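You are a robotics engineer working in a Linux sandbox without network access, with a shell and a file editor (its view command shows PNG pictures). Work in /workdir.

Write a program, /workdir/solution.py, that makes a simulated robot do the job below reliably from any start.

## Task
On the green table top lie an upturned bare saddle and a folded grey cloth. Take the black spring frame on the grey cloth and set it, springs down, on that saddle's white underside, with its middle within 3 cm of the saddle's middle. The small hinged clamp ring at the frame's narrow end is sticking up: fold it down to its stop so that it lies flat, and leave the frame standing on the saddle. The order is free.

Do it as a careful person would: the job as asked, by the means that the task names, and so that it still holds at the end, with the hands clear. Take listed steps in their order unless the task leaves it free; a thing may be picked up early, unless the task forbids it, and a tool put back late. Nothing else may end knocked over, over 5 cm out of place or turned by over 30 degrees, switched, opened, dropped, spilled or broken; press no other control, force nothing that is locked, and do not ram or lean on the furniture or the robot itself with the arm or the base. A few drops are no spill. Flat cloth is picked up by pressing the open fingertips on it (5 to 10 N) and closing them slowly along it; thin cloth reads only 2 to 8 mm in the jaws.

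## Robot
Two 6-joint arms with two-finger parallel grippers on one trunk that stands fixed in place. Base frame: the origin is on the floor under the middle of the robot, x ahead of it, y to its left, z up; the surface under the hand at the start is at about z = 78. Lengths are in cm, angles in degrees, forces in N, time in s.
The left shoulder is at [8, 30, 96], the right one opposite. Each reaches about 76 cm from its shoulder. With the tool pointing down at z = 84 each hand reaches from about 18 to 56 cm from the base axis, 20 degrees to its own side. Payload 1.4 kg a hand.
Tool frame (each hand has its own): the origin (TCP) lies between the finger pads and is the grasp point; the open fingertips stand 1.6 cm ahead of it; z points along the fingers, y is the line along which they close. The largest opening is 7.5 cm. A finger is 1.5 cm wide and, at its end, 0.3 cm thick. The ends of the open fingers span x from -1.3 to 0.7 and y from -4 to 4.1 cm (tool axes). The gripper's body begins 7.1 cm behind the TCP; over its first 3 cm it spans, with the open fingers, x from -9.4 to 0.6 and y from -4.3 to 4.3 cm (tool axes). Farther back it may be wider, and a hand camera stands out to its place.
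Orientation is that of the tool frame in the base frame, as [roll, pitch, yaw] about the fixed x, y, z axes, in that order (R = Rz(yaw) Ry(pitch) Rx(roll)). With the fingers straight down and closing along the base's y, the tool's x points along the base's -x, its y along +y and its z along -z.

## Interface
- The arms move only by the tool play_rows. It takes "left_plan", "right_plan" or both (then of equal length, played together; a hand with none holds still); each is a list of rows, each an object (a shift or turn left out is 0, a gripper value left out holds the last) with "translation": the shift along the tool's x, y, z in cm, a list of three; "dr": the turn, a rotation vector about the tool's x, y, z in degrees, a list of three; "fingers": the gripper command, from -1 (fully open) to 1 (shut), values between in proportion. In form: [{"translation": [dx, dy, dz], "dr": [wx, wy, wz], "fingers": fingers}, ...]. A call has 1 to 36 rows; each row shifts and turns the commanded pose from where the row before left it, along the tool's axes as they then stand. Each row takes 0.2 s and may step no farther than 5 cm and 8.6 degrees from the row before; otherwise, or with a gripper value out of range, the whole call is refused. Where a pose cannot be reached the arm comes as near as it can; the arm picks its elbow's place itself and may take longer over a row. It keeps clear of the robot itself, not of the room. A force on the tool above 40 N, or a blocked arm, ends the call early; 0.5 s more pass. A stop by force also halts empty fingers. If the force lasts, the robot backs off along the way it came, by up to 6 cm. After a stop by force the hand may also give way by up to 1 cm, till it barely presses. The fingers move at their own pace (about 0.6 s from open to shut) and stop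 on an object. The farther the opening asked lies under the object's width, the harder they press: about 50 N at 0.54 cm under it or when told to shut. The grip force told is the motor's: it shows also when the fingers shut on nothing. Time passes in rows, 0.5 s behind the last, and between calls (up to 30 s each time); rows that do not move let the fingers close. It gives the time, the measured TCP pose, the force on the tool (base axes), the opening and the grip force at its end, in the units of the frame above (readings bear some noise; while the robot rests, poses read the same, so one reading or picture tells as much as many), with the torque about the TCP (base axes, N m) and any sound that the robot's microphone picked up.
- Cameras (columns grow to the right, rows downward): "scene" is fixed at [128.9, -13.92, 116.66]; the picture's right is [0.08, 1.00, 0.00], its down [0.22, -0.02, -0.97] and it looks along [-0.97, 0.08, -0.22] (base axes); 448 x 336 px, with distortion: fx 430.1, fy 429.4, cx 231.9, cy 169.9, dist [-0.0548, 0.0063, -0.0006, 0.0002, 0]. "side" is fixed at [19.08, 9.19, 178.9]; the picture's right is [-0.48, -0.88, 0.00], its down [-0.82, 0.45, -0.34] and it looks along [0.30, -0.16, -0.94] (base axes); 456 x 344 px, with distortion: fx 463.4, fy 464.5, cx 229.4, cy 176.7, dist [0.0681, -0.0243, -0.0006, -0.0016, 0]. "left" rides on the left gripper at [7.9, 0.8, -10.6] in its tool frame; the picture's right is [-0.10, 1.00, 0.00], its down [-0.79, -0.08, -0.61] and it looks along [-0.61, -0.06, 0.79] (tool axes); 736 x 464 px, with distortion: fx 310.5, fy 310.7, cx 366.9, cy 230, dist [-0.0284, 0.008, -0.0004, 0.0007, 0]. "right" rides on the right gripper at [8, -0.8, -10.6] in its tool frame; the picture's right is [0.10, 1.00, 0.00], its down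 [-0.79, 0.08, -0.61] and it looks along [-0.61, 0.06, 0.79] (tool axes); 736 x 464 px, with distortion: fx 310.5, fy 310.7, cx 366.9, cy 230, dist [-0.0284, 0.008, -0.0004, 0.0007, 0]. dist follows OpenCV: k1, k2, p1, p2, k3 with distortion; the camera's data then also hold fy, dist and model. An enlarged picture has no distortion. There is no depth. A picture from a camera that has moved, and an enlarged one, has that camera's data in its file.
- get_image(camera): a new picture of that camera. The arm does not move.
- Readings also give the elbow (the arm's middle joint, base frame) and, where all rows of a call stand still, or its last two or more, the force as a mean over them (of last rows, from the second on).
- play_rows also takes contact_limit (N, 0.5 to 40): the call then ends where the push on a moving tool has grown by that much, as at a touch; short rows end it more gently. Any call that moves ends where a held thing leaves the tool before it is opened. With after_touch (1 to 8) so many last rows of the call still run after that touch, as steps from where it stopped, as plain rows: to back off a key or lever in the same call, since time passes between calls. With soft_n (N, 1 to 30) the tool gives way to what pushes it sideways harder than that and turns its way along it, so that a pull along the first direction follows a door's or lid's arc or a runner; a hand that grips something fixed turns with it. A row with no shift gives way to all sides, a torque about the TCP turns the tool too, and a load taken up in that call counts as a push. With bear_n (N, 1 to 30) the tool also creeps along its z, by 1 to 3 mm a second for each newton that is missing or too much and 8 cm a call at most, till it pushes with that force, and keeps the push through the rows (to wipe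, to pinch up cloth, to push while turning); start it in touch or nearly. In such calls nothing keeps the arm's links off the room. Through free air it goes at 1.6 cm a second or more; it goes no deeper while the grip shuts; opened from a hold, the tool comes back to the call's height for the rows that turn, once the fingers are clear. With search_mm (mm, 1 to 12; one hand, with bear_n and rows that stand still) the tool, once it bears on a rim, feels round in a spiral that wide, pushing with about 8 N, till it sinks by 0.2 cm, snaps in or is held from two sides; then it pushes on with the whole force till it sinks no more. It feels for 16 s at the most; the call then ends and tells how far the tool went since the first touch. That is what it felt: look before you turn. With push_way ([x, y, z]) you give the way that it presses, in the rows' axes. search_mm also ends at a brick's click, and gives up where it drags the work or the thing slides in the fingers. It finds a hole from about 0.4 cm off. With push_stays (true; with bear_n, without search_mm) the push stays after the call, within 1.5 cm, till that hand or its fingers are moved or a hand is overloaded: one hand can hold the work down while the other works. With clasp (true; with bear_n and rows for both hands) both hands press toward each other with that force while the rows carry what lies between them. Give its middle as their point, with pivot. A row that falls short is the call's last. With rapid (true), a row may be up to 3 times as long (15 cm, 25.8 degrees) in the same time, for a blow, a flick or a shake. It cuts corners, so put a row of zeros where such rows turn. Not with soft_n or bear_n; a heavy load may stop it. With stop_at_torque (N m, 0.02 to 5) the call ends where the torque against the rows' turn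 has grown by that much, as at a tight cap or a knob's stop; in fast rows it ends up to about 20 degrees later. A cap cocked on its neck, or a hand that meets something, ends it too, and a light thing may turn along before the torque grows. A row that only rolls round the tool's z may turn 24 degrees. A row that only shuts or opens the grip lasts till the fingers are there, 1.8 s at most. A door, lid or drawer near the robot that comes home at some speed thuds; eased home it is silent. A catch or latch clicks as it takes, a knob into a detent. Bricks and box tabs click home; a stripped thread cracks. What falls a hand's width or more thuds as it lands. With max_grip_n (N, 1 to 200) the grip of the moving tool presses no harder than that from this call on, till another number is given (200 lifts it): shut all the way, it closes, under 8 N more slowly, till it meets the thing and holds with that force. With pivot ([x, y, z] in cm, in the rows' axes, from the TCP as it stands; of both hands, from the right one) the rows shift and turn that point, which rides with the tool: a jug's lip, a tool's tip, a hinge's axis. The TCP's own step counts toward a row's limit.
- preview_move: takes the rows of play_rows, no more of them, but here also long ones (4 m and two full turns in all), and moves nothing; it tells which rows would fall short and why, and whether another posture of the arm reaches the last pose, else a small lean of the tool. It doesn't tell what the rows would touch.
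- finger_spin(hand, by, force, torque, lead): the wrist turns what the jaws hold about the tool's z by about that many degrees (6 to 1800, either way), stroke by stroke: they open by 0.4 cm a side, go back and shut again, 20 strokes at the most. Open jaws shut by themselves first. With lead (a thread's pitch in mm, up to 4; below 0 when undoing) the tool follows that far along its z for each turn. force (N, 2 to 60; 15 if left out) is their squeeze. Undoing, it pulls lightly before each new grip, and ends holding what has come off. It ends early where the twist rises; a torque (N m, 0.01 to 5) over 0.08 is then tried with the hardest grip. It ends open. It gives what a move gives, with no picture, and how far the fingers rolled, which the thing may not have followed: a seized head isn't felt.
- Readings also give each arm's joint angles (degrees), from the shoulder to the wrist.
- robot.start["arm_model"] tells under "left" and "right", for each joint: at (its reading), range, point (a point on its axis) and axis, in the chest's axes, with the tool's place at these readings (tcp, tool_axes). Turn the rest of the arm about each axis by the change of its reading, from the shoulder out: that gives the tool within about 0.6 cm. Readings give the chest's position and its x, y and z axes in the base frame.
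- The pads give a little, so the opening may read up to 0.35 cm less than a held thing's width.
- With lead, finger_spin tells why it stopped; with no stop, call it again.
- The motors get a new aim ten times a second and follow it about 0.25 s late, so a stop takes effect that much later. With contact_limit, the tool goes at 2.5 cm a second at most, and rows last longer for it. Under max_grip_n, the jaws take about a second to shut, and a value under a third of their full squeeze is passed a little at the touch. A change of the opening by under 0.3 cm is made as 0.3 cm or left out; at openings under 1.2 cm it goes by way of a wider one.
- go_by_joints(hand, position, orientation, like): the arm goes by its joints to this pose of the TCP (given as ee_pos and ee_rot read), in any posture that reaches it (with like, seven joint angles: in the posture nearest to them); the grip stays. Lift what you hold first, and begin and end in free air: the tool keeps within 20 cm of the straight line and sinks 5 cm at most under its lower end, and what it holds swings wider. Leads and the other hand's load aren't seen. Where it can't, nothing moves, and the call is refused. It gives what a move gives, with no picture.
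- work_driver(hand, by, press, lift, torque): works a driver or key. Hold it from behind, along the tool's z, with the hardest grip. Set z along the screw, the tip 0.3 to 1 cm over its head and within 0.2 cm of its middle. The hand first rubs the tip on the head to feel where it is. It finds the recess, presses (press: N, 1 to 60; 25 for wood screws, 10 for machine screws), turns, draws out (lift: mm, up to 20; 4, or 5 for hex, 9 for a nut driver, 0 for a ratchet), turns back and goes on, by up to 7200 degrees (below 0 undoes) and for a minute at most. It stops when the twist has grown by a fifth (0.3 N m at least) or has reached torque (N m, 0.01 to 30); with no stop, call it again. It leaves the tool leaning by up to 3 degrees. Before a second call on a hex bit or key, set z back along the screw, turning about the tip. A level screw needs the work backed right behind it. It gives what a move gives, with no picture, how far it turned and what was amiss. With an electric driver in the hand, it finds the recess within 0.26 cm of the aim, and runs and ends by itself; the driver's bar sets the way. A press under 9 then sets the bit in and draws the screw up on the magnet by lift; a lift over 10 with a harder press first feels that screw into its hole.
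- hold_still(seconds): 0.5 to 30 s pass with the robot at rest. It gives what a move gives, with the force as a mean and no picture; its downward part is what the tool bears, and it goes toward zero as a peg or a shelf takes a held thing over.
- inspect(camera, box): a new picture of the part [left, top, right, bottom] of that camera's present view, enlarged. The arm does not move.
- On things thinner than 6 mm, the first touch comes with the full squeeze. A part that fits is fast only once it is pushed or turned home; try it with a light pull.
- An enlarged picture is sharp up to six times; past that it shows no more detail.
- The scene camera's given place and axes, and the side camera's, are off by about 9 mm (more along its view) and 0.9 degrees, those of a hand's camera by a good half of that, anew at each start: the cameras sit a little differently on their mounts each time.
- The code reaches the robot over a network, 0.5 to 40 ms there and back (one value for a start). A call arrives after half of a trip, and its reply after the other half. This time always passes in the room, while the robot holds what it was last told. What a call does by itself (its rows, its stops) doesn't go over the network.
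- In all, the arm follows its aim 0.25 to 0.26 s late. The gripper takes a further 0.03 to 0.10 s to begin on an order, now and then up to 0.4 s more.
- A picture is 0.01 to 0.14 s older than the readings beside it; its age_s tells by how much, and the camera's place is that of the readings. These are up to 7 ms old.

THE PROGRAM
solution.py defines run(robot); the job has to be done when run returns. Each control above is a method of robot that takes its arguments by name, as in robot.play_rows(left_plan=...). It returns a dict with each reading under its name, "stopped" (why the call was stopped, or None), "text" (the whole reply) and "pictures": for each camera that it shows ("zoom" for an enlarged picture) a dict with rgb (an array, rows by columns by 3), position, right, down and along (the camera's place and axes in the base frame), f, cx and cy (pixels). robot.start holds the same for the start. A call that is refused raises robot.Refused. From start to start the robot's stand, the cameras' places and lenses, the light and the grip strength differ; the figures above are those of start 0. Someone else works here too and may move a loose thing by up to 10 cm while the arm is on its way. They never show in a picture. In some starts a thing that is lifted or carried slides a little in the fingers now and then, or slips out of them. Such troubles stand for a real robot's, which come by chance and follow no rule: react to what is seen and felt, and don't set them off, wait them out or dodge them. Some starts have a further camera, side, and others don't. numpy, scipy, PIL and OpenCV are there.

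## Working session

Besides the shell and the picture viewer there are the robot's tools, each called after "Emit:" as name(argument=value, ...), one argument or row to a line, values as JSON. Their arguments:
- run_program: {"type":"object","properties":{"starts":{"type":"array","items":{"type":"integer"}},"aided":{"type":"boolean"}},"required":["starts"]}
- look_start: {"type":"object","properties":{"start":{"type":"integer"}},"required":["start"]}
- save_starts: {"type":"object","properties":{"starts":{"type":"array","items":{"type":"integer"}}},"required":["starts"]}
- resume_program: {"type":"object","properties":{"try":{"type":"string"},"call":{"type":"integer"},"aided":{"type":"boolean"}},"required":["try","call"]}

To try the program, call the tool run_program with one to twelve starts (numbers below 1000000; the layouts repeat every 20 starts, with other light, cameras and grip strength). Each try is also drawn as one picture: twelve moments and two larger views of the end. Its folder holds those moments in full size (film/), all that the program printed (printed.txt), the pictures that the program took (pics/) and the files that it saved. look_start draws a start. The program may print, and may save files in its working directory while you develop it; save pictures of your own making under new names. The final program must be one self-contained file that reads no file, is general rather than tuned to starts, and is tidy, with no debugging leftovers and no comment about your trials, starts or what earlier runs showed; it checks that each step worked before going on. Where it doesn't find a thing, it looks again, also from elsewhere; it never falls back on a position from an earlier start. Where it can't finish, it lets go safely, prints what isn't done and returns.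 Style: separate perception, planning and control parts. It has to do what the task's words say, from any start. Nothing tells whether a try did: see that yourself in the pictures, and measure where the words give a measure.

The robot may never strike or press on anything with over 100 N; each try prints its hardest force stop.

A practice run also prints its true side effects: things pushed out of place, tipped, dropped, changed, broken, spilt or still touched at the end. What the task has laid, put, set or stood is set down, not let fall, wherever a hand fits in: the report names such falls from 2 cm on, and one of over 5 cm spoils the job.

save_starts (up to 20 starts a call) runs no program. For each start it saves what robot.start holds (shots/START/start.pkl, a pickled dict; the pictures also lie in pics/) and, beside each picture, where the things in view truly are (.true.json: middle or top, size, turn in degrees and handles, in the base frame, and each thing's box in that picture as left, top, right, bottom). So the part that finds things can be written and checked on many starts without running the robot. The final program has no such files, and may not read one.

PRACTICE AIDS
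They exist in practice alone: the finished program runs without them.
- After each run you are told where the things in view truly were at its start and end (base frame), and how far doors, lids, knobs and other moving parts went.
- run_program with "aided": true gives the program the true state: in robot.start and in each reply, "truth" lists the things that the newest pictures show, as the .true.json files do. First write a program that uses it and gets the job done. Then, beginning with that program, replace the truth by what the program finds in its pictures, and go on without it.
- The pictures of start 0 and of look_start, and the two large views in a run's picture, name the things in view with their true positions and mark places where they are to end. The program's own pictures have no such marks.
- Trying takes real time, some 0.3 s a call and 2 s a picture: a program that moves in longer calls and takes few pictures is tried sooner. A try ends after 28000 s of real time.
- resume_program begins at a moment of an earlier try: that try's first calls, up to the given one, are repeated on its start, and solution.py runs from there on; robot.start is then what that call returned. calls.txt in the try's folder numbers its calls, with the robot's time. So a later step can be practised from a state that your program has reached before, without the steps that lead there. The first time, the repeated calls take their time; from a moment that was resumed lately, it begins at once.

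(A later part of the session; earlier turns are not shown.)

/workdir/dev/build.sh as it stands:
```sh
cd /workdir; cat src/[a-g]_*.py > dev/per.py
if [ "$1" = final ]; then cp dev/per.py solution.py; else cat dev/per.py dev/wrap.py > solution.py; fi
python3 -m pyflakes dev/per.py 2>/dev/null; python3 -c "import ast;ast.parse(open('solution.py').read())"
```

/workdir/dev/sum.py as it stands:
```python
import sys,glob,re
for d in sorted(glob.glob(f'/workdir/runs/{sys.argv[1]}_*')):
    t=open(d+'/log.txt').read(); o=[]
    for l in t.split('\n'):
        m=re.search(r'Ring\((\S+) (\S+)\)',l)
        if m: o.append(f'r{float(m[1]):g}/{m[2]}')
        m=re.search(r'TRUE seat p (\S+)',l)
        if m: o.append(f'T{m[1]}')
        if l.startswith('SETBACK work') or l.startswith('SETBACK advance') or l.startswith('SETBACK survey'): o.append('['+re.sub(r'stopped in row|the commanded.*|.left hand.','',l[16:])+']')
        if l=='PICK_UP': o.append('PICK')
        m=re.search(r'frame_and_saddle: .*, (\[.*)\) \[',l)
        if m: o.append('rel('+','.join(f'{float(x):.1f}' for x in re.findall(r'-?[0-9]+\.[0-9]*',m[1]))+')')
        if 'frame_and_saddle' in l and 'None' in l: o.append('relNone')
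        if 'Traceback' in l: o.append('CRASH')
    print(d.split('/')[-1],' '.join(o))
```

```bash
cd /workdir && python3 dev/sum.py 050; grep -n -E "PICK_UP|TRUE|SET_DOWN|CHECK_SEAT|frame_and_saddle|saddle_around|frame_around" runs/050_start106/log.txt | sed -n '18,75p' | cut -c1-170
```

```text
050_start106 T80.0 r81/1.4 r78/1.8 T26.3 r21/1.9 T-0.0 r0/2.5 PICK r0/2.5 [ 9 : the held thing left the tool; ] r-1.5/2.7 PICK r0/2.8 rel(-9.5,27.7,4.4,13.4,2.4) rel(1.4,1.6,3.5,-23.0,5.8) rel(-0.6,0.0,3.2,-28.6,1.6) r-1.5/2.5 rel(-2.1,-0.3,1.0,-28.2,2.0) PICK r-1.5/2.9 relNone rel(3.3,0.6,4.6,-26.8,3.5) rel(-0.2,-0.2,3.5,-27.5,1.6) r-1.5/2.4 rel(0.9,0.1,-0.1,-27.6,1.5)
050_start14217 T80.0 r81/3.0 r84/0.3 T25.4 r21/1.6 T-0.0 r0/2.5 PICK r0/2.5 rel(-7.7,28.4,3.9,19.1,0.8) rel(0.4,2.7,4.0,-24.8,1.6) rel(-0.5,-0.0,4.6,-27.9,1.4) r-3/2.5 rel(-0.3,0.2,0.2,-27.7,0.5)
050_start146 T80.0 r81/2.2 r81/0.7 T28.7 r27/1.8 T-0.0 r0/2.6 PICK r0/3.0 rel(-9.3,28.5,4.2,18.2,2.3) rel(-1.3,2.9,5.0,-20.6,1.5) rel(-0.1,-0.2,4.8,-27.6,1.3) r-1.5/3.0 rel(-0.9,-0.3,0.1,-30.4,0.7)
050_start302 T80.0 r81/2.8 r81/1.5 T26.7 r27/1.7 T6.8 r4.5/1.9 T-0.0 r0/2.4 PICK r0/2.8 [ 8 : the held thing left the tool; ] r0/2.6 PICK r0/2.8 rel(-9.1,28.8,3.7,14.9,1.8) rel(-2.1,1.5,5.0,-29.0,1.5) rel(0.1,-0.4,4.7,-26.7,0.7) r-3/2.5 rel(0.3,-0.6,0.1,-24.6,0.5)
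050_start305 T80.0 r81/1.3 r81/1.4 T25.8 r27/2.2 T-0.0 r0/2.9 PICK r0/3.0 rel(-8.6,29.3,3.9,18.8,1.7) rel(1.0,0.2,4.7,-26.0,1.5) rel(-0.2,-0.0,2.9,-26.7,2.3) r-1.5/2.1 rel(-0.8,-0.5,0.1,-28.5,0.3)
050_start306 T80.0 r81/2.8 r78/1.5 T26.0 r27/1.6 T-0.0 r0/2.6 PICK r0/2.4 rel(-8.1,29.0,4.5,19.3,1.5) rel(0.4,-0.2,3.6,-28.7,3.0) r-3/2.4 rel(-0.4,-0.1,0.2,-25.4,0.1)
050_start310 T80.0 r81/2.4 r81/1.8 T19.8 r21/0.8 T-0.0 r0/2.8 PICK r-3/2.4 rel(-9.1,29.0,4.3,19.0,1.0) rel(-0.1,0.5,3.4,-28.2,3.3) r-3/2.4 rel(0.3,-0.7,0.5,-26.3,1.6)
050_start3914 T80.0 r81/1.4 r81/1.6 T29.4 r24/2.3 T-0.0 r1.5/2.7 PICK r0/2.7 [ 8 : the held thing left the tool; ] r0/2.5 PICK r-3/2.6 rel(-9.3,29.4,3.7,15.4,1.6) rel(-0.1,1.6,4.6,-25.8,4.5) rel(-0.5,-0.1,4.1,-27.4,1.1) r-1.5/2.7 rel(-0.6,-0.5,0.1,-26.3,0.5)
050_start401 T80.0 r81/2.9 r81/1.3 T26.6 r21/1.6 T-0.0 r0/2.6 PICK r0/2.8 [ 8 : the held thing left the tool; ] r-1.5/2.8 PICK r0/2.8 rel(-8.5,27.9,4.7,19.3,1.0) rel(-1.1,1.1,4.2,-26.5,1.4) rel(-0.0,-0.0,5.0,-27.2,0.3) r-3/2.5 rel(-0.2,-0.3,0.1,-26.4,0.4)
050_start8816 T80.0 r81/2.4 r78/1.3 T26.1 r27/1.1 T-0.0 r0/2.3 PICK r-3/2.6 rel(-8.6,28.7,4.2,19.5,1.2) rel(0.1,0.0,4.7,-27.8,2.5) r-1.5/1.6 rel(0.4,-0.8,0.4,-25.3,1.3)
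130:  frame_around: Fit(0.26 seen 1.00 [38.17 21.08 87.78] hd 13.7 lean 7.6) [0.3s]
131:  frame_around: Fit(0.22 seen 1.00 [42.42  9.58 81.77] hd 124.1 lean 22.3) [0.2s]
132:  frame_around: Fit(0.29 seen 1.00 [45.31 14.18 87.65] hd -20.8 lean 21.6) [0.3s]
133:  frame_around: Fit(0.23 seen 1.00 [42.19 13.61 84.35] hd -23.9 lean 26.6) [0.3s]
134:  frame_around: Fit(0.24 seen 1.00 [44.63 13.87 81.69] hd -113.9 lean 24.0) [0.2s]
135:  frame_around: Fit(0.24 seen 1.00 [50.52 13.45 82.95] hd -149.0 lean 18.2) [0.3s]
136:  frame_around: Fit(0.23 seen 1.00 [47.85 15.25 85.47] hd 159.0 lean 24.7) [0.4s]
137:  frame_around: Fit(0.25 seen 1.00 [45.81 12.38 80.81] hd -147.7 lean 66.7) [0.3s]
138:  frame_around: Fit(0.21 seen 1.00 [47.28  7.81 84.61] hd 94.6 lean 67.4) [0.2s]
140:  frame_around: Fit(0.88 seen 1.00 [52.17 11.71 78.91] hd -4.9 lean 0.6) [0.2s]
141:  frame_around: Fit(0.88 seen 1.00 [52.2  11.71 78.91] hd -4.9 lean 0.9) [0.2s]
142:  frame_around: Fit(0.88 seen 1.00 [52.17 11.71 78.92] hd -4.9 lean 0.6) [0.2s]
143:  frame_around: Fit(0.88 seen 1.00 [52.24 11.73 78.8 ] hd -4.9 lean 1.0) [0.2s]
144:  frame_around: Fit(0.85 seen 1.00 [51.95 11.62 79.42] hd -5.0 lean 0.4) [0.2s]
145:  frame_around: Fit(0.45 seen 1.00 [50.9  12.98 82.14] hd 0.1 lean 13.5) [0.2s]
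146:  frame_around: Fit(0.85 seen 1.00 [51.85 11.63 79.57] hd -4.9 lean 0.5) [0.2s]
147:  frame_around: Fit(0.41 seen 1.00 [49.46  9.9  81.4 ] hd -8.3 lean 17.5) [0.2s]
148:  frame_around: Fit(0.49 seen 1.00 [50.26  9.98 82.72] hd -8.2 lean 10.6) [0.2s]
149:  frame_around: Fit(0.42 seen 1.00 [52.5  10.25 81.24] hd -8.1 lean 12.3) [0.3s]
150:  frame_around: Fit(0.39 seen 1.00 [52.29 11.5  82.61] hd -5.3 lean 19.3) [0.3s]
151:  frame_around: Fit(0.18 seen 1.00 [ 51.23 -20.44  87.98] hd -167.8 lean 73.8) [0.2s]
152:  frame_around: Fit(0.22 seen 1.00 [51.37 13.03 80.07] hd 139.1 lean 55.2) [0.3s]
161:  frame_around: Fit(0.69 seen 0.96 [50.82 12.21 79.88] hd -2.4 lean 2.0) [0.3s]
166:PICK_UP
172:  frame_around: Fit(0.69 seen 0.96 [50.77 12.15 79.93] hd -2.5 lean 2.0) [0.4s]
190:   #54 inspect scene TRUE spring ([50.9, 12.1, 94.5], -96.0, 1)
192:  saddle_around: Fit(0.30 seen 1.00 [ 48.8  -18.33  86.58] hd -22.8 lean 1.6) [0.2s]
193:  saddle_around: Fit(0.89 seen 1.00 [ 51.44 -18.13  86.54] hd -18.9 lean 1.3) [0.2s]
194:  frame_around: Fit(0.47 seen 1.00 [52.01 11.38 89.33] hd -5.5 lean 1.3) [0.2s]
195:  frame_and_saddle: ([ 51.44 -18.13  85.8 ] hd -18.9 lean 0.0, [-9.54 27.69  4.41] hd 13.4 lean 2.4) [0.6s]
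204:   #59 get_image right TRUE spring ([51.8, -16.6, 93.9], -136.0, 3)
210:  saddle_around: Fit(0.45 seen 1.00 [ 50.15 -20.27  85.61] hd -20.2 lean 1.7) [0.2s]
211:  frame_around: Fit(0.24 seen 1.00 [ 58.11 -13.71  92.91] hd -55.4 lean 3.8) [0.4s]
212:  frame_around: Fit(0.27 seen 1.00 [ 58.44 -10.71  92.27] hd -37.1 lean 12.3) [0.4s]
213:  frame_around: Fit(0.25 seen 1.00 [ 60.   -11.23  94.3 ] hd -32.8 lean 17.0) [0.4s]
214:  saddle_around: Fit(0.56 seen 1.00 [ 51.56 -18.23  86.29] hd -16.9 lean 1.4) [0.3s]
215:  frame_around: Fit(0.32 seen 1.00 [ 52.98 -17.5   88.66] hd -45.5 lean 2.7) [0.3s]
216:  frame_around: Fit(0.21 seen 1.00 [ 51.05 -16.11  92.57] hd -42.9 lean 16.9) [0.4s]
217:  frame_around: Fit(0.23 seen 1.00 [ 53.69 -18.32  89.64] hd -48.2 lean 20.7) [0.4s]
218:  saddle_around: Fit(0.68 seen 1.00 [ 48.61 -16.05  85.85] hd -23.1 lean 2.7) [0.3s]
219:  frame_around: Fit(0.63 seen 1.00 [ 50.97 -14.6   88.92] hd -46.1 lean 8.4) [0.5s]
220:  frame_and_saddle: ([ 48.61 -16.05  85.8 ] hd -23.1 lean 0.0, [1.42 1.62 3.5 ] hd -23.0 lean 5.8) [3.7s]
227:   #64 get_image right TRUE spring ([48.8, -17.4, 93.8], -140.0, 1)
233:  saddle_around: Fit(0.44 seen 1.00 [ 49.58 -19.58  86.09] hd -22.2 lean 1.4) [0.2s]
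234:  frame_around: Fit(0.21 seen 1.00 [54.   -9.89 91.7 ] hd -50.3 lean 2.7) [0.3s]
235:  frame_around: Fit(0.21 seen 1.00 [54.1  -8.7  92.27] hd -52.1 lean 13.1) [0.2s]
236:  frame_around: Fit(0.20 seen 1.00 [ 56.19 -12.61  92.54] hd -60.2 lean 14.0) [0.4s]
237:  saddle_around: Fit(0.63 seen 1.00 [ 51.69 -18.39  85.84] hd -18.1 lean 0.3) [0.3s]
238:  frame_around: Fit(0.37 seen 1.00 [ 50.49 -18.61  87.52] hd -49.2 lean 2.3) [0.4s]
239:  frame_around: Fit(0.17 seen 1.00 [ 48.94 -18.75  88.25] hd -58.4 lean 19.9) [0.2s]
240:  frame_around: Fit(0.35 seen 1.00 [ 50.63 -18.88  87.24] hd -49.4 lean 6.0) [0.2s]
241:  saddle_around: Fit(0.69 seen 1.00 [ 48.15 -16.13  85.62] hd -21.3 lean 3.3) [0.2s]
242:  frame_around: Fit(0.64 seen 1.00 [ 48.01 -15.44  88.41] hd -49.9 lean 4.9) [0.4s]
243:  frame_and_saddle: ([ 48.15 -16.13  85.8 ] hd -21.3 lean 0.0, [-0.59  0.01  3.23] hd -28.6 lean 1.6) [2.8s]
244:SET_DOWN
267:   #75 get_image right TRUE spring ([48.9, -17.2, 90.1], -138.0, 0)
268:  frame_around: Fit(0.67 seen 0.96 [ 47.8  -18.56  84.25] hd -49.3 lean 5.2) [0.6s]
270:CHECK_SEAT
```

```bash
cd /workdir && sh dev/build.sh final && cp solution.py dev/final_051.py && diff dev/final_047.py solution.py; tail -12 solution.py
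```

```text
1027c1027
< ROUNDS, MOST_CATCHES = 12, 3
---
> ROUNDS, MOST_CATCHES = 20, 3
            if (self.ring_flat and self.frame_seated) or self.catches == MOST_CATCHES:
                break
        self.withdraw()


def run(robot):
    job = Job(robot)
    job.work()
    if not job.ring_flat:
        print("Not done: the clamp ring wasn't seen to lie flat.")
    if not job.frame_seated:
        print("Not done: the spring frame wasn't seen to stand in the middle of the saddle.")
```

Emit:
run_program(
  starts=[620,1721,2822,4923,7024,9125,11226,45327,78428,161829,577230,868631],
)

```text
start 620: the program ran to its end; ended at 87 s after 59 calls; force stops 0; side effects: none; picture: runs/051_start620/film.png
truly, at the start (base frame, cm): spring frame middle [51.9, 13.0, 84.3], turned -90.0 degrees; bicycle saddle middle [50.9, -17.6, 82.4], turned -111.0 degrees; seat post clamp middle [53.6, 13.0, 89.3], turned to 80.0 degrees (shut 0.0, open 100.0); flange nut middle [46.0, -31.6, 78.3], turned -50.0 degrees; flange nut middle [52.0, -33.7, 78.3], turned -67.0 degrees; flange nut middle [52.2, -35.0, 78.3], turned -44.0 degrees; flange nut middle [53.9, -32.0, 78.3], turned -90.0 degrees; folded cleaning cloth middle [52.0, 13.0, 79.0], turned -90.0 degrees; torn bag of nuts middle [67.2, -38.7, 79.4]; water bottle middle [62.9, -65.0, 81.0], turned -53.0 degrees; bottle cap middle [54.3, -71.6, 81.0], turned -53.0 degrees
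truly, at the end (base frame, cm): spring frame middle [50.1, -18.3, 90.1], turned -139.0 degrees; bicycle saddle middle [50.9, -17.6, 82.4], turned -111.0 degrees; seat post clamp middle [52.3, -20.8, 93.2], turned to -0.0 degrees (shut 0.0, open 100.0); flange nut middle [46.0, -31.6, 78.3], turned -50.0 degrees; flange nut middle [50.1, -36.6, 78.3], turned -21.0 degrees; flange nut middle [52.0, -33.7, 78.3], turned -67.0 degrees; flange nut middle [52.2, -35.0, 78.3], turned -44.0 degrees; flange nut middle [53.9, -32.0, 78.3], turned -90.0 degrees; folded cleaning cloth middle [52.0, 12.9, 79.0], turned -90.0 degrees; torn bag of nuts middle [67.2, -38.7, 79.4]; bottle cap middle [54.3, -71.6, 81.0], turned -53.0 degrees; water bottle middle [62.9, -65.0, 81.0], turned -53.0 degrees
truly, parts that move: seat post clamp turns from 0 (shut) to 100 (open) degrees: 80 at the start, -0 to 80 on the way, -0 at the end; seat post clamp turns from 0 (shut) to 100 (open) degrees: 30.2 at the start, -0 to 30.2 on the way, -0 at the end; seat post clamp turns from 0 (shut) to 100 (open) degrees: -0 at the start, -0 to -0 on the way, -0 at the end; seat post clamp turns from 0 (shut) to 100 (open) degrees: -0 at the start, -0 to -0 on the way, -0 at the end; seat post clamp turns from 0 (shut) to 100 (open) degrees: -0 at the start, -0 to -0 on the way, -0 at the end

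start 1721: the program ran to its end; ended at 88 s after 60 calls; force stops 0; side effects: none; picture: runs/051_start1721/film.png
truly, at the start (base frame, cm): spring frame middle [56.9, 18.0, 84.3], turned -90.0 degrees; bicycle saddle middle [55.9, -12.6, 82.4], turned -111.0 degrees; seat post clamp middle [58.6, 18.0, 89.3], turned to 80.0 degrees (shut 0.0, open 100.0); flange nut middle [51.0, -26.6, 78.3], turned -50.0 degrees; flange nut middle [55.1, -31.6, 78.3], turned -21.0 degrees; flange nut middle [57.0, -28.7, 78.3], turned -67.0 degrees; flange nut middle [57.2, -30.0, 78.3], turned -44.0 degrees; flange nut middle [58.9, -27.0, 78.3], turned -90.0 degrees; folded cleaning cloth middle [57.0, 18.0, 79.0], turned -90.0 degrees; torn bag of nuts middle [72.2, -33.7, 79.4]; water bottle middle [67.9, -60.0, 81.0], turned -53.0 degrees; bottle cap middle [59.3, -66.6, 81.0], turned -53.0 degrees
truly, at the end (base frame, cm): spring frame middle [55.4, -12.5, 90.1], turned -135.0 degrees; bicycle saddle middle [55.9, -12.6, 82.4], turned -111.0 degrees; seat post clamp middle [57.7, -14.8, 93.2], turned to -0.0 degrees (shut 0.0, open 100.0); flange nut middle [51.0, -26.6, 78.3], turned -50.0 degrees; flange nut middle [55.1, -31.6, 78.3], turned -21.0 degrees; flange nut middle [57.2, -30.0, 78.3], turned -44.0 degrees; flange nut middle [57.0, -28.7, 78.3], turned -67.0 degrees; flange nut middle [58.9, -27.0, 78.3], turned -90.0 degrees; folded cleaning cloth middle [57.0, 17.9, 79.0], turned -90.0 degrees; bottle cap middle [59.3, -66.6, 81.0], turned -53.0 degrees; torn bag of nuts middle [72.2, -33.7, 79.4]; water bottle middle [67.9, -60.0, 81.0], turned -53.0 degrees
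truly, parts that move: seat post clamp turns from 0 (shut) to 100 (open) degrees: 80 at the start, -0 to 80 on the way, -0 at the end; seat post clamp turns from 0 (shut) to 100 (open) degrees: 27.8 at the start, 16 to 27.8 on the way, 16 at the end; seat post clamp turns from 0 (shut) to 100 (open) degrees: -0 at the start, -0 to -0 on the way, -0 at the end; seat post clamp turns from 0 (shut) to 100 (open) degrees: -0 at the start, -0 to -0 on the way, -0 at the end; seat post clamp turns from 0 (shut) to 100 (open) degrees: 0.3 at the start, 0.3 to 0.3 on the way, 0.3 at the end; seat post clamp turns from 0 (shut) to 100 (open) degrees: -0 at the start, -0 to -0 on the way, -0 at the end

start 2822: the program ran to its end; ended at 88 s after 63 calls; force stops 0; side effects: none; picture: runs/051_start2822/film.png
truly, at the start (base frame, cm): spring frame middle [56.9, 13.0, 84.3], turned -90.0 degrees; bicycle saddle middle [55.9, -17.6, 82.4], turned -111.0 degrees; seat post clamp middle [58.6, 13.0, 89.3], turned to 80.0 degrees (shut 0.0, open 100.0); flange nut middle [51.0, -31.6, 78.3], turned -50.0 degrees; flange nut middle [55.1, -36.6, 78.3], turned -21.0 degrees; flange nut middle [57.0, -33.7, 78.3], turned -67.0 degrees; flange nut middle [57.2, -35.0, 78.3], turned -44.0 degrees; flange nut middle [58.9, -32.0, 78.3], turned -90.0 degrees; folded cleaning cloth middle [57.0, 13.0, 79.0], turned -90.0 degrees; torn bag of nuts middle [72.2, -38.7, 79.4]
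truly, at the end (base frame, cm): spring frame middle [55.4, -17.9, 90.1], turned -136.0 degrees; bicycle saddle middle [55.9, -17.6, 82.4], turned -111.0 degrees; seat post clamp middle [57.6, -20.2, 93.2], turned to 0.2 degrees (shut 0.0, open 100.0); flange nut middle [51.0, -31.6, 78.3], turned -50.0 degrees; flange nut middle [55.1, -36.6, 78.3], turned -21.0 degrees; flange nut middle [57.0, -33.7, 78.3], turned -67.0 degrees; flange nut middle [57.2, -35.0, 78.3], turned -44.0 degrees; flange nut middle [58.9, -32.0, 78.3], turned -90.0 degrees; folded cleaning cloth middle [57.0, 13.0, 79.0], turned -90.0 degrees; torn bag of nuts middle [72.2, -38.7, 79.4]
truly, parts that move: seat post clamp turns from 0 (shut) to 100 (open) degrees: 80 at the start, 0.2 to 80 on the way, 0.2 at the end; seat post clamp turns from 0 (shut) to 100 (open) degrees: 29 at the start, 0.9 to 29 on the way, 0.9 at the end; seat post clamp turns from 0 (shut) to 100 (open) degrees: -0 at the start, -0 to -0 on the way, -0 at the end; seat post clamp turns from 0 (shut) to 100 (open) degrees: -0 at the start, -0 to -0 on the way, -0 at the end; seat post clamp turns from 0 (shut) to 100 (open) degrees: 0.4 at the start, 0.4 to 0.4 on the way, 0.4 at the end

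start 4923: the program ran to its end; ended at 87 s after 60 calls; force stops 0; side effects: none; picture: runs/051_start4923/film.png
truly, at the start (base frame, cm): spring frame middle [51.9, 13.0, 84.3], turned -90.0 degrees; bicycle saddle middle [50.9, -17.6, 82.4], turned -111.0 degrees; seat post clamp middle [53.6, 13.0, 89.3], turned to 80.0 degrees (shut 0.0, open 100.0); flange nut middle [46.0, -31.6, 78.3], turned -50.0 degrees; flange nut middle [50.1, -36.6, 78.3], turned -21.0 degrees; flange nut middle [52.0, -33.7, 78.3], turned -67.0 degrees; flange nut middle [52.2, -35.0, 78.3], turned -44.0 degrees; flange nut middle [53.9, -32.0, 78.3], turned -90.0 degrees; folded cleaning cloth middle [52.0, 13.0, 79.0], turned -90.0 degrees; torn bag of nuts middle [67.2, -38.7, 79.4]; water bottle middle [62.9, -65.0, 81.0], turned -53.0 degrees
truly, at the end (base frame, cm): spring frame middle [50.6, -17.7, 90.1], turned -135.0 degrees; bicycle saddle middle [50.9, -17.6, 82.4], turned -111.0 degrees; seat post clamp middle [52.9, -20.0, 93.2], turned to -0.0 degrees (shut 0.0, open 100.0); flange nut middle [46.0, -31.6, 78.3], turned -50.0 degrees; flange nut middle [50.1, -36.6, 78.3], turned -21.0 degrees; flange nut middle [52.0, -33.7, 78.3], turned -67.0 degrees; flange nut middle [52.2, -35.0, 78.3], turned -44.0 degrees; flange nut middle [53.9, -32.0, 78.3], turned -90.0 degrees; folded cleaning cloth middle [52.0, 13.0, 79.0], turned -90.0 degrees; torn bag of nuts middle [67.2, -38.7, 79.4]; bottle cap middle [54.3, -71.6, 81.0], turned -53.0 degrees; water bottle middle [62.9, -65.0, 81.0], turned -53.0 degrees
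truly, parts that move: seat post clamp turns from 0 (shut) to 100 (open) degrees: 80 at the start, -0 to 80 on the way, -0 at the end; seat post clamp turns from 0 (shut) to 100 (open) degrees: 14.1 at the start, -0 to 14.1 on the way, -0 at the end; seat post clamp turns from 0 (shut) to 100 (open) degrees: -0 at the start, -0 to -0 on the way, -0 at the end; seat post clamp turns from 0 (shut) to 100 (open) degrees: -0 at the start, -0 to -0 on the way, -0 at the end

start 7024: the program ran to its end; ended at 85 s after 61 calls; force stops 0; side effects: none; picture: runs/051_start7024/film.png
truly, at the start (base frame, cm): spring frame middle [56.9, 18.0, 84.3], turned -90.0 degrees; bicycle saddle middle [55.9, -12.6, 82.4], turned -111.0 degrees; seat post clamp middle [58.6, 18.0, 89.3], turned to 80.0 degrees (shut 0.0, open 100.0); flange nut middle [51.0, -26.6, 78.3], turned -50.0 degrees; flange nut middle [55.1, -31.6, 78.3], turned -21.0 degrees; flange nut middle [57.0, -28.7, 78.3], turned -67.0 degrees; flange nut middle [57.2, -30.0, 78.3], turned -44.0 degrees; flange nut middle [58.9, -27.0, 78.3], turned -90.0 degrees; folded cleaning cloth middle [57.0, 18.0, 79.0], turned -90.0 degrees; torn bag of nuts middle [72.2, -33.7, 79.4]; water bottle middle [67.9, -60.0, 81.0], turned -53.0 degrees; bottle cap middle [59.3, -66.6, 81.0], turned -53.0 degrees
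truly, at the end (base frame, cm): spring frame middle [56.0, -12.9, 90.1], turned -135.0 degrees; bicycle saddle middle [55.9, -12.6, 82.4], turned -111.0 degrees; seat post clamp middle [58.3, -15.2, 93.2], turned to -0.0 degrees (shut 0.0, open 100.0); flange nut middle [51.0, -26.6, 78.3], turned -50.0 degrees; flange nut middle [55.1, -31.6, 78.3], turned -21.0 degrees; flange nut middle [57.2, -30.0, 78.3], turned -44.0 degrees; flange nut middle [57.0, -28.7, 78.3], turned -67.0 degrees; flange nut middle [58.9, -27.0, 78.3], turned -90.0 degrees; folded cleaning cloth middle [57.0, 18.0, 79.0], turned -90.0 degrees; torn bag of nuts middle [72.2, -33.7, 79.4]; bottle cap middle [59.3, -66.6, 81.0], turned -53.0 degrees; water bottle middle [67.9, -60.0, 81.0], turned -53.0 degrees
truly, parts that move: seat post clamp turns from 0 (shut) to 100 (open) degrees: 80 at the start, -0 to 80 on the way, -0 at the end; seat post clamp turns from 0 (shut) to 100 (open) degrees: 21.6 at the start, -0 to 21.6 on the way, -0 at the end; seat post clamp turns from 0 (shut) to 100 (open) degrees: -0 at the start, -0 to -0 on the way, -0 at the end; seat post clamp turns from 0 (shut) to 100 (open) degrees: -0 at the start, -0 to -0 on the way, -0 at the end; seat post clamp turns from 0 (shut) to 100 (open) degrees: -0 at the start, -0 to -0 on the way, -0 at the end

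start 9125: the program ran to its end; ended at 86 s after 57 calls; force stops 0; side effects: none; picture: runs/051_start9125/film.png
truly, at the start (base frame, cm): spring frame middle [56.9, 13.0, 84.3], turned -90.0 degrees; bicycle saddle middle [55.9, -17.6, 82.4], turned -111.0 degrees; seat post clamp middle [58.6, 13.0, 89.3], turned to 80.0 degrees (shut 0.0, open 100.0); flange nut middle [51.0, -31.6, 78.3], turned -50.0 degrees; flange nut middle [55.1, -36.6, 78.3], turned -21.0 degrees; flange nut middle [57.0, -33.7, 78.3], turned -67.0 degrees; flange nut middle [57.2, -35.0, 78.3], turned -44.0 degrees; flange nut middle [58.9, -32.0, 78.3], turned -90.0 degrees; folded cleaning cloth middle [57.0, 13.0, 79.0], turned -90.0 degrees; torn bag of nuts middle [72.2, -38.7, 79.4]
truly, at the end (base frame, cm): spring frame middle [55.2, -18.0, 90.1], turned -136.0 degrees; bicycle saddle middle [55.9, -17.6, 82.4], turned -111.0 degrees; seat post clamp middle [57.5, -20.4, 93.2], turned to -0.0 degrees (shut 0.0, open 100.0); flange nut middle [51.0, -31.6, 78.3], turned -50.0 degrees; flange nut middle [55.1, -36.6, 78.3], turned -21.0 degrees; flange nut middle [57.0, -33.7, 78.3], turned -67.0 degrees; flange nut middle [57.2, -35.0, 78.3], turned -44.0 degrees; flange nut middle [58.9, -32.0, 78.3], turned -90.0 degrees; folded cleaning cloth middle [57.0, 13.1, 79.0], turned -90.0 degrees; torn bag of nuts middle [72.2, -38.7, 79.4]
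truly, parts that move: seat post clamp turns from 0 (shut) to 100 (open) degrees: 80 at the start, -0 to 80 on the way, -0 at the end; seat post clamp turns from 0 (shut) to 100 (open) degrees: 32.4 at the start, -0 to 32.4 on the way, -0 at the end; seat post clamp turns from 0 (shut) to 100 (open) degrees: -0 at the start, -0 to -0 on the way, -0 at the end; seat post clamp turns from 0 (shut) to 100 (open) degrees: -0 at the start, -0 to -0 on the way, -0 at the end; seat post clamp turns from 0 (shut) to 100 (open) degrees: -0 at the start, -0 to -0 on the way, -0 at the end

start 11226: the program ran to its end; ended at 85 s after 58 calls; force stops 0; side effects: none; picture: runs/051_start11226/film.png
truly, at the start (base frame, cm): spring frame middle [51.9, 13.0, 84.3], turned -90.0 degrees; bicycle saddle middle [50.9, -17.6, 82.4], turned -111.0 degrees; seat post clamp middle [53.6, 13.0, 89.3], turned to 80.0 degrees (shut 0.0, open 100.0); flange nut middle [46.0, -31.6, 78.3], turned -50.0 degrees; flange nut middle [50.1, -36.6, 78.3], turned -21.0 degrees; flange nut middle [52.0, -33.7, 78.3], turned -67.0 degrees; flange nut middle [52.2, -35.0, 78.3], turned -44.0 degrees; flange nut middle [53.9, -32.0, 78.3], turned -90.0 degrees; folded cleaning cloth middle [52.0, 13.0, 79.0], turned -90.0 degrees; torn bag of nuts middle [67.2, -38.7, 79.4]; water bottle middle [62.9, -65.0, 81.0], turned -53.0 degrees
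truly, at the end (base frame, cm): spring frame middle [50.0, -17.3, 90.1], turned -138.0 degrees; bicycle saddle middle [50.9, -17.6, 82.4], turned -111.0 degrees; seat post clamp middle [52.2, -19.7, 93.2], turned to -0.0 degrees (shut 0.0, open 100.0); flange nut middle [46.0, -31.6, 78.3], turned -50.0 degrees; flange nut middle [50.1, -36.6, 78.3], turned -21.0 degrees; flange nut middle [52.2, -35.0, 78.3], turned -44.0 degrees; flange nut middle [52.0, -33.7, 78.3], turned -67.0 degrees; flange nut middle [53.9, -32.0, 78.3], turned -90.0 degrees; folded cleaning cloth middle [52.0, 13.0, 79.0], turned -90.0 degrees; torn bag of nuts middle [67.2, -38.7, 79.4]; bottle cap middle [54.3, -71.6, 81.0], turned -53.0 degrees; water bottle middle [62.9, -65.0, 81.0], turned -53.0 degrees
truly, parts that move: seat post clamp turns from 0 (shut) to 100 (open) degrees: 80 at the start, -0 to 80 on the way, -0 at the end; seat post clamp turns from 0 (shut) to 100 (open) degrees: 30.5 at the start, 17.5 to 30.5 on the way, 17.5 at the end; seat post clamp turns from 0 (shut) to 100 (open) degrees: -0 at the start, -0 to -0 on the way, -0 at the end; seat post clamp turns from 0 (shut) to 100 (open) degrees: -0 at the start, -0 to -0 on the way, -0 at the end; seat post clamp turns from 0 (shut) to 100 (open) degrees: -0 at the start, -0 to -0 on the way, -0 at the end; seat post clamp turns from 0 (shut) to 100 (open) degrees: -0 at the start, -0 to -0 on the way, -0 at the end

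start 45327: the program ran to its end; ended at 79 s after 55 calls; force stops 0; side effects: none; picture: runs/051_start45327/film.png
truly, at the start (base frame, cm): spring frame middle [56.9, 18.0, 84.3], turned -90.0 degrees; bicycle saddle middle [55.9, -12.6, 82.4], turned -111.0 degrees; seat post clamp middle [58.6, 18.0, 89.3], turned to 80.0 degrees (shut 0.0, open 100.0); flange nut middle [51.0, -26.6, 78.3], turned -50.0 degrees; flange nut middle [55.1, -31.6, 78.3], turned -21.0 degrees; flange nut middle [57.0, -28.7, 78.3], turned -67.0 degrees; flange nut middle [57.2, -30.0, 78.3], turned -44.0 degrees; flange nut middle [58.9, -27.0, 78.3], turned -90.0 degrees; folded cleaning cloth middle [57.0, 18.0, 79.0], turned -90.0 degrees; torn bag of nuts middle [72.2, -33.7, 79.4]; water bottle middle [67.9, -60.0, 81.0], turned -53.0 degrees
truly, at the end (base frame, cm): spring frame middle [55.5, -13.1, 90.1], turned -136.0 degrees; bicycle saddle middle [55.9, -12.6, 82.4], turned -111.0 degrees; seat post clamp middle [57.8, -15.5, 93.2], turned to -0.0 degrees (shut 0.0, open 100.0); flange nut middle [51.0, -26.6, 78.3], turned -50.0 degrees; flange nut middle [55.1, -31.6, 78.3], turned -21.0 degrees; flange nut middle [57.2, -30.0, 78.3], turned -44.0 degrees; flange nut middle [57.0, -28.7, 78.3], turned -67.0 degrees; flange nut middle [58.9, -27.0, 78.3], turned -90.0 degrees; folded cleaning cloth middle [57.0, 18.0, 79.0], turned -90.0 degrees; bottle cap middle [59.3, -66.6, 81.0], turned -53.0 degrees; torn bag of nuts middle [72.2, -33.7, 79.4]; water bottle middle [67.9, -60.0, 81.0], turned -53.0 degrees
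truly, parts that move: seat post clamp turns from 0 (shut) to 100 (open) degrees: 80 at the start, -0 to 80 on the way, -0 at the end; seat post clamp turns from 0 (shut) to 100 (open) degrees: 13.5 at the start, -0 to 13.5 on the way, -0 at the end; seat post clamp turns from 0 (shut) to 100 (open) degrees: -0 at the start, -0 to -0 on the way, -0 at the end; seat post clamp turns from 0 (shut) to 100 (open) degrees: -0 at the start, -0 to -0 on the way, -0 at the end

start 78428: the program ran to its end; ended at 87 s after 62 calls; force stops 0; side effects: none; picture: runs/051_start78428/film.png
truly, at the start (base frame, cm): spring frame middle [56.9, 13.0, 84.3], turned -90.0 degrees; bicycle saddle middle [55.9, -17.6, 82.4], turned -111.0 degrees; seat post clamp middle [58.6, 13.0, 89.3], turned to 80.0 degrees (shut 0.0, open 100.0); flange nut middle [51.0, -31.6, 78.3], turned -50.0 degrees; flange nut middle [55.1, -36.6, 78.3], turned -21.0 degrees; flange nut middle [57.0, -33.7, 78.3], turned -67.0 degrees; flange nut middle [57.2, -35.0, 78.3], turned -44.0 degrees; flange nut middle [58.9, -32.0, 78.3], turned -90.0 degrees; folded cleaning cloth middle [57.0, 13.0, 79.0], turned -90.0 degrees; torn bag of nuts middle [72.2, -38.7, 79.4]
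truly, at the end (base frame, cm): spring frame middle [55.8, -18.1, 90.1], turned -136.0 degrees; bicycle saddle middle [55.9, -17.6, 82.4], turned -111.0 degrees; seat post clamp middle [58.1, -20.4, 93.2], turned to -0.0 degrees (shut 0.0, open 100.0); flange nut middle [51.0, -31.6, 78.3], turned -50.0 degrees; flange nut middle [55.1, -36.6, 78.3], turned -21.0 degrees; flange nut middle [57.0, -33.7, 78.3], turned -67.0 degrees; flange nut middle [57.2, -35.0, 78.3], turned -44.0 degrees; flange nut middle [58.9, -32.0, 78.3], turned -90.0 degrees; folded cleaning cloth middle [57.0, 13.0, 79.0], turned -90.0 degrees; torn bag of nuts middle [72.2, -38.7, 79.4]
truly, parts that move: seat post clamp turns from 0 (shut) to 100 (open) degrees: 80 at the start, -0 to 80 on the way, -0 at the end; seat post clamp turns from 0 (shut) to 100 (open) degrees: 30.6 at the start, 17.1 to 30.6 on the way, 17.1 at the end; seat post clamp turns from 0 (shut) to 100 (open) degrees: -0 at the start, -0 to -0 on the way, -0 at the end; seat post clamp turns from 0 (shut) to 100 (open) degrees: -0 at the start, -0 to -0 on the way, -0 at the end; seat post clamp turns from 0 (shut) to 100 (open) degrees: 1 at the start, 1 to 1 on the way, 1 at the end; seat post clamp turns from 0 (shut) to 100 (open) degrees: -0 at the start, -0 to -0 on the way, -0 at the end

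start 161829: the program ran to its end; ended at 92 s after 61 calls; force stops 0; side effects: none; picture: runs/051_start161829/film.png
truly, at the start (base frame, cm): spring frame middle [51.9, 13.0, 84.3], turned -90.0 degrees; bicycle saddle middle [50.9, -17.6, 82.4], turned -111.0 degrees; seat post clamp middle [53.6, 13.0, 89.3], turned to 80.0 degrees (shut 0.0, open 100.0); flange nut middle [46.0, -31.6, 78.3], turned -50.0 degrees; flange nut middle [50.1, -36.6, 78.3], turned -21.0 degrees; flange nut middle [52.0, -33.7, 78.3], turned -67.0 degrees; flange nut middle [52.2, -35.0, 78.3], turned -44.0 degrees; flange nut middle [53.9, -32.0, 78.3], turned -90.0 degrees; folded cleaning cloth middle [52.0, 13.0, 79.0], turned -90.0 degrees; torn bag of nuts middle [67.2, -38.7, 79.4]; water bottle middle [62.9, -65.0, 81.0], turned -53.0 degrees; bottle cap middle [54.3, -71.6, 81.0], turned -53.0 degrees
truly, at the end (base frame, cm): spring frame middle [50.6, -18.3, 90.1], turned -136.0 degrees; bicycle saddle middle [50.9, -17.6, 82.4], turned -111.0 degrees; seat post clamp middle [52.9, -20.6, 93.2], turned to 0.6 degrees (shut 0.0, open 100.0); flange nut middle [46.0, -31.6, 78.3], turned -50.0 degrees; flange nut middle [50.1, -36.6, 78.3], turned -21.0 degrees; flange nut middle [52.2, -35.0, 78.3], turned -44.0 degrees; flange nut middle [52.0, -33.7, 78.3], turned -67.0 degrees; flange nut middle [53.9, -32.0, 78.3], turned -90.0 degrees; folded cleaning cloth middle [52.0, 13.1, 79.0], turned -90.0 degrees; torn bag of nuts middle [67.2, -38.7, 79.4]; bottle cap middle [54.3, -71.6, 81.0], turned -53.0 degrees; water bottle middle [62.9, -65.0, 81.0], turned -53.0 degrees
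truly, parts that move: seat post clamp turns from 0 (shut) to 100 (open) degrees: 80 at the start, 0.6 to 80 on the way, 0.6 at the end; seat post clamp turns from 0 (shut) to 100 (open) degrees: 28.6 at the start, 2.6 to 28.6 on the way, 2.6 at the end; seat post clamp turns from 0 (shut) to 100 (open) degrees: -0 at the start, -0 to -0 on the way, -0 at the end; seat post clamp turns from 0 (shut) to 100 (open) degrees: -0 at the start, -0 to -0 on the way, -0 at the end; seat post clamp turns from 0 (shut) to 100 (open) degrees: 0.7 at the start, 0.7 to 0.7 on the way, 0.7 at the end

start 577230: the program ran to its end; ended at 89 s after 65 calls; force stops 0; side effects: none; picture: runs/051_start577230/film.png
truly, at the start (base frame, cm): spring frame middle [56.9, 18.0, 84.3], turned -90.0 degrees; bicycle saddle middle [55.9, -12.6, 82.4], turned -111.0 degrees; seat post clamp middle [58.6, 18.0, 89.3], turned to 80.0 degrees (shut 0.0, open 100.0); flange nut middle [51.0, -26.6, 78.3], turned -50.0 degrees; flange nut middle [55.1, -31.6, 78.3], turned -21.0 degrees; flange nut middle [57.0, -28.7, 78.3], turned -67.0 degrees; flange nut middle [57.2, -30.0, 78.3], turned -44.0 degrees; flange nut middle [58.9, -27.0, 78.3], turned -90.0 degrees; folded cleaning cloth middle [57.0, 18.0, 79.0], turned -90.0 degrees; torn bag of nuts middle [72.2, -33.7, 79.4]; water bottle middle [67.9, -60.0, 81.0], turned -53.0 degrees; bottle cap middle [59.3, -66.6, 81.0], turned -53.0 degrees
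truly, at the end (base frame, cm): spring frame middle [55.7, -12.8, 90.1], turned -135.0 degrees; bicycle saddle middle [55.9, -12.6, 82.4], turned -111.0 degrees; seat post clamp middle [58.1, -15.1, 93.2], turned to -0.0 degrees (shut 0.0, open 100.0); flange nut middle [51.0, -26.6, 78.3], turned -50.0 degrees; flange nut middle [55.1, -31.6, 78.3], turned -21.0 degrees; flange nut middle [57.2, -30.0, 78.3], turned -44.0 degrees; flange nut middle [57.0, -28.7, 78.3], turned -67.0 degrees; flange nut middle [58.9, -27.0, 78.3], turned -90.0 degrees; folded cleaning cloth middle [57.0, 18.0, 79.0], turned -90.0 degrees; bottle cap middle [59.3, -66.6, 81.0], turned -53.0 degrees; torn bag of nuts middle [72.2, -33.7, 79.4]; water bottle middle [67.9, -60.0, 81.0], turned -53.0 degrees
truly, parts that move: seat post clamp turns from 0 (shut) to 100 (open) degrees: 80 at the start, -0 to 80 on the way, -0 at the end; seat post clamp turns from 0 (shut) to 100 (open) degrees: 9.4 at the start, -0 to 9.4 on the way, -0 at the end; seat post clamp turns from 0 (shut) to 100 (open) degrees: -0 at the start, -0 to -0 on the way, -0 at the end; seat post clamp turns from 0 (shut) to 100 (open) degrees: -0 at the start, -0 to -0 on the way, -0 at the end

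start 868631: the program ran to its end; ended at 135 s after 74 calls; force stops 0; side effects: none; picture: runs/051_start868631/film.png
truly, at the start (base frame, cm): spring frame middle [56.9, 13.0, 84.3], turned -90.0 degrees; bicycle saddle middle [55.9, -17.6, 82.4], turned -111.0 degrees; seat post clamp middle [58.6, 13.0, 89.3], turned to 80.0 degrees (shut 0.0, open 100.0); flange nut middle [51.0, -31.6, 78.3], turned -50.0 degrees; flange nut middle [55.1, -36.6, 78.3], turned -21.0 degrees; flange nut middle [57.0, -33.7, 78.3], turned -67.0 degrees; flange nut middle [57.2, -35.0, 78.3], turned -44.0 degrees; flange nut middle [58.9, -32.0, 78.3], turned -90.0 degrees; folded cleaning cloth middle [57.0, 13.0, 79.0], turned -90.0 degrees; torn bag of nuts middle [72.2, -38.7, 79.4]
truly, at the end (base frame, cm): spring frame middle [55.0, -17.3, 90.1], turned -138.0 degrees; bicycle saddle middle [55.9, -17.6, 82.4], turned -111.0 degrees; seat post clamp middle [57.1, -19.8, 93.2], turned to -0.0 degrees (shut 0.0, open 100.0); flange nut middle [51.0, -31.6, 78.3], turned -50.0 degrees; flange nut middle [55.1, -36.6, 78.3], turned -21.0 degrees; flange nut middle [57.0, -33.7, 78.3], turned -67.0 degrees; flange nut middle [57.2, -35.0, 78.3], turned -44.0 degrees; flange nut middle [58.9, -32.0, 78.3], turned -90.0 degrees; folded cleaning cloth middle [56.2, 12.5, 79.0], turned -91.0 degrees; torn bag of nuts middle [72.2, -38.7, 79.4]
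truly, parts that move: seat post clamp turns from 0 (shut) to 100 (open) degrees: 80 at the start, -0 to 80 on the way, -0 at the end; seat post clamp turns from 0 (shut) to 100 (open) degrees: 35.1 at the start, 16.8 to 35.1 on the way, 16.8 at the end; seat post clamp turns from 0 (shut) to 100 (open) degrees: -0 at the start, -0 to -0 on the way, -0 at the end; seat post clamp turns from 0 (shut) to 100 (open) degrees: -0 at the start, -0 to -0 on the way, -0 at the end; seat post clamp turns from 0 (shut) to 100 (open) degrees: -0 at the start, -0 to -0 on the way, -0 at the end; seat post clamp turns from 0 (shut) to 100 (open) degrees: -0 at the start, -0 to -0 on the way, -0 at the end
Looking again: stopped in row 10 (left hand): the held thing left the tool; the commanded pose is now the measured one
```

View /workdir/runs/051_start868631/film.png

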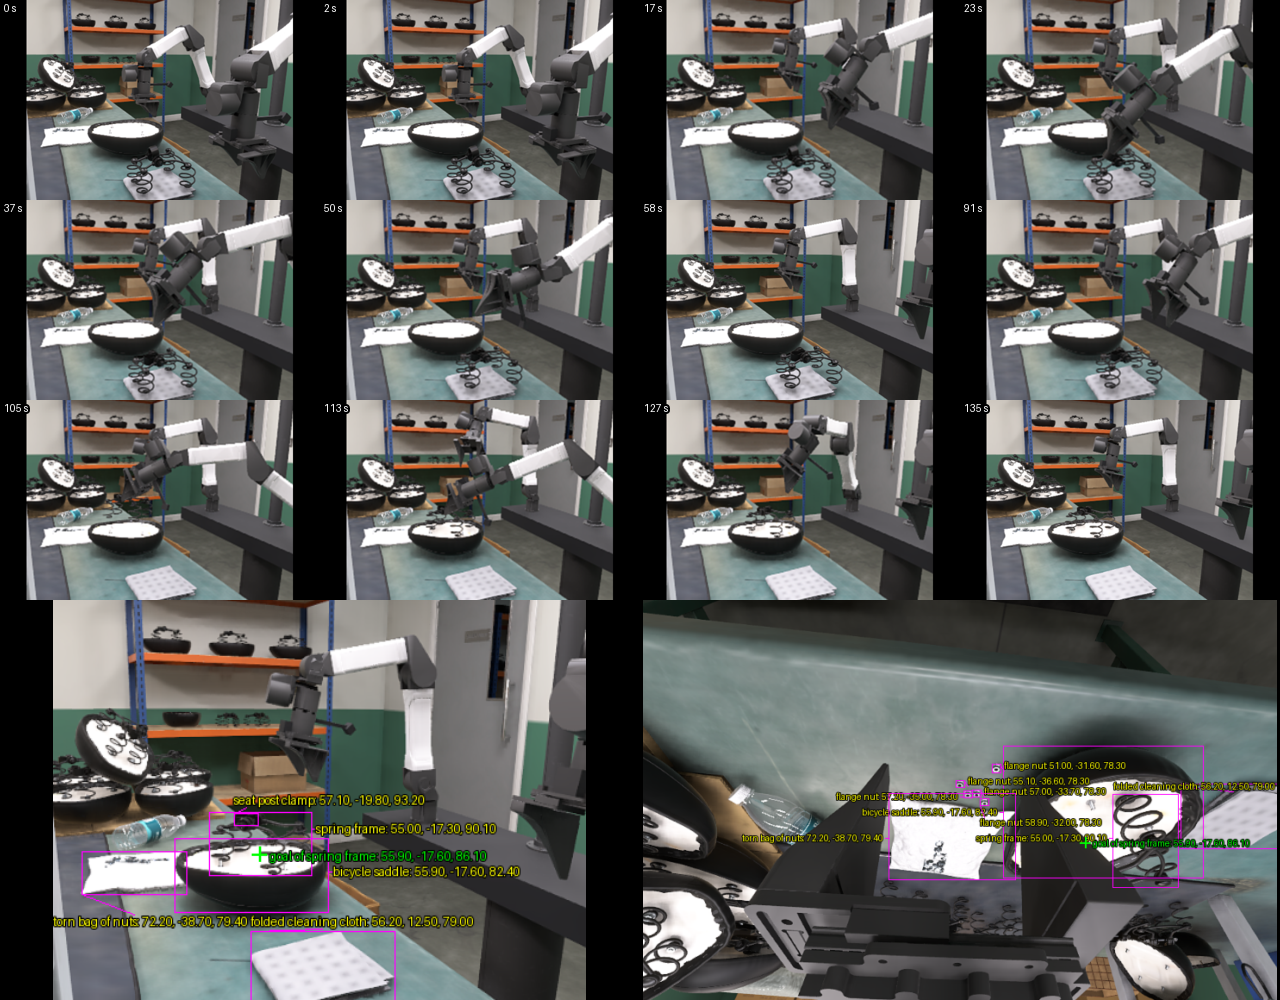

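```bash
cd /workdir && cmp solution.py runs/051_start868631/solution.py && echo same; grep -c -E "pickle|truth|open\(" solution.py; awk 'length>120' solution.py | wc -l; cat runs/051_*/printed.txt
```

```text
same
0
0
Looking again: stopped in row 10 (left hand): the held thing left the tool; the commanded pose is now the measured one
```

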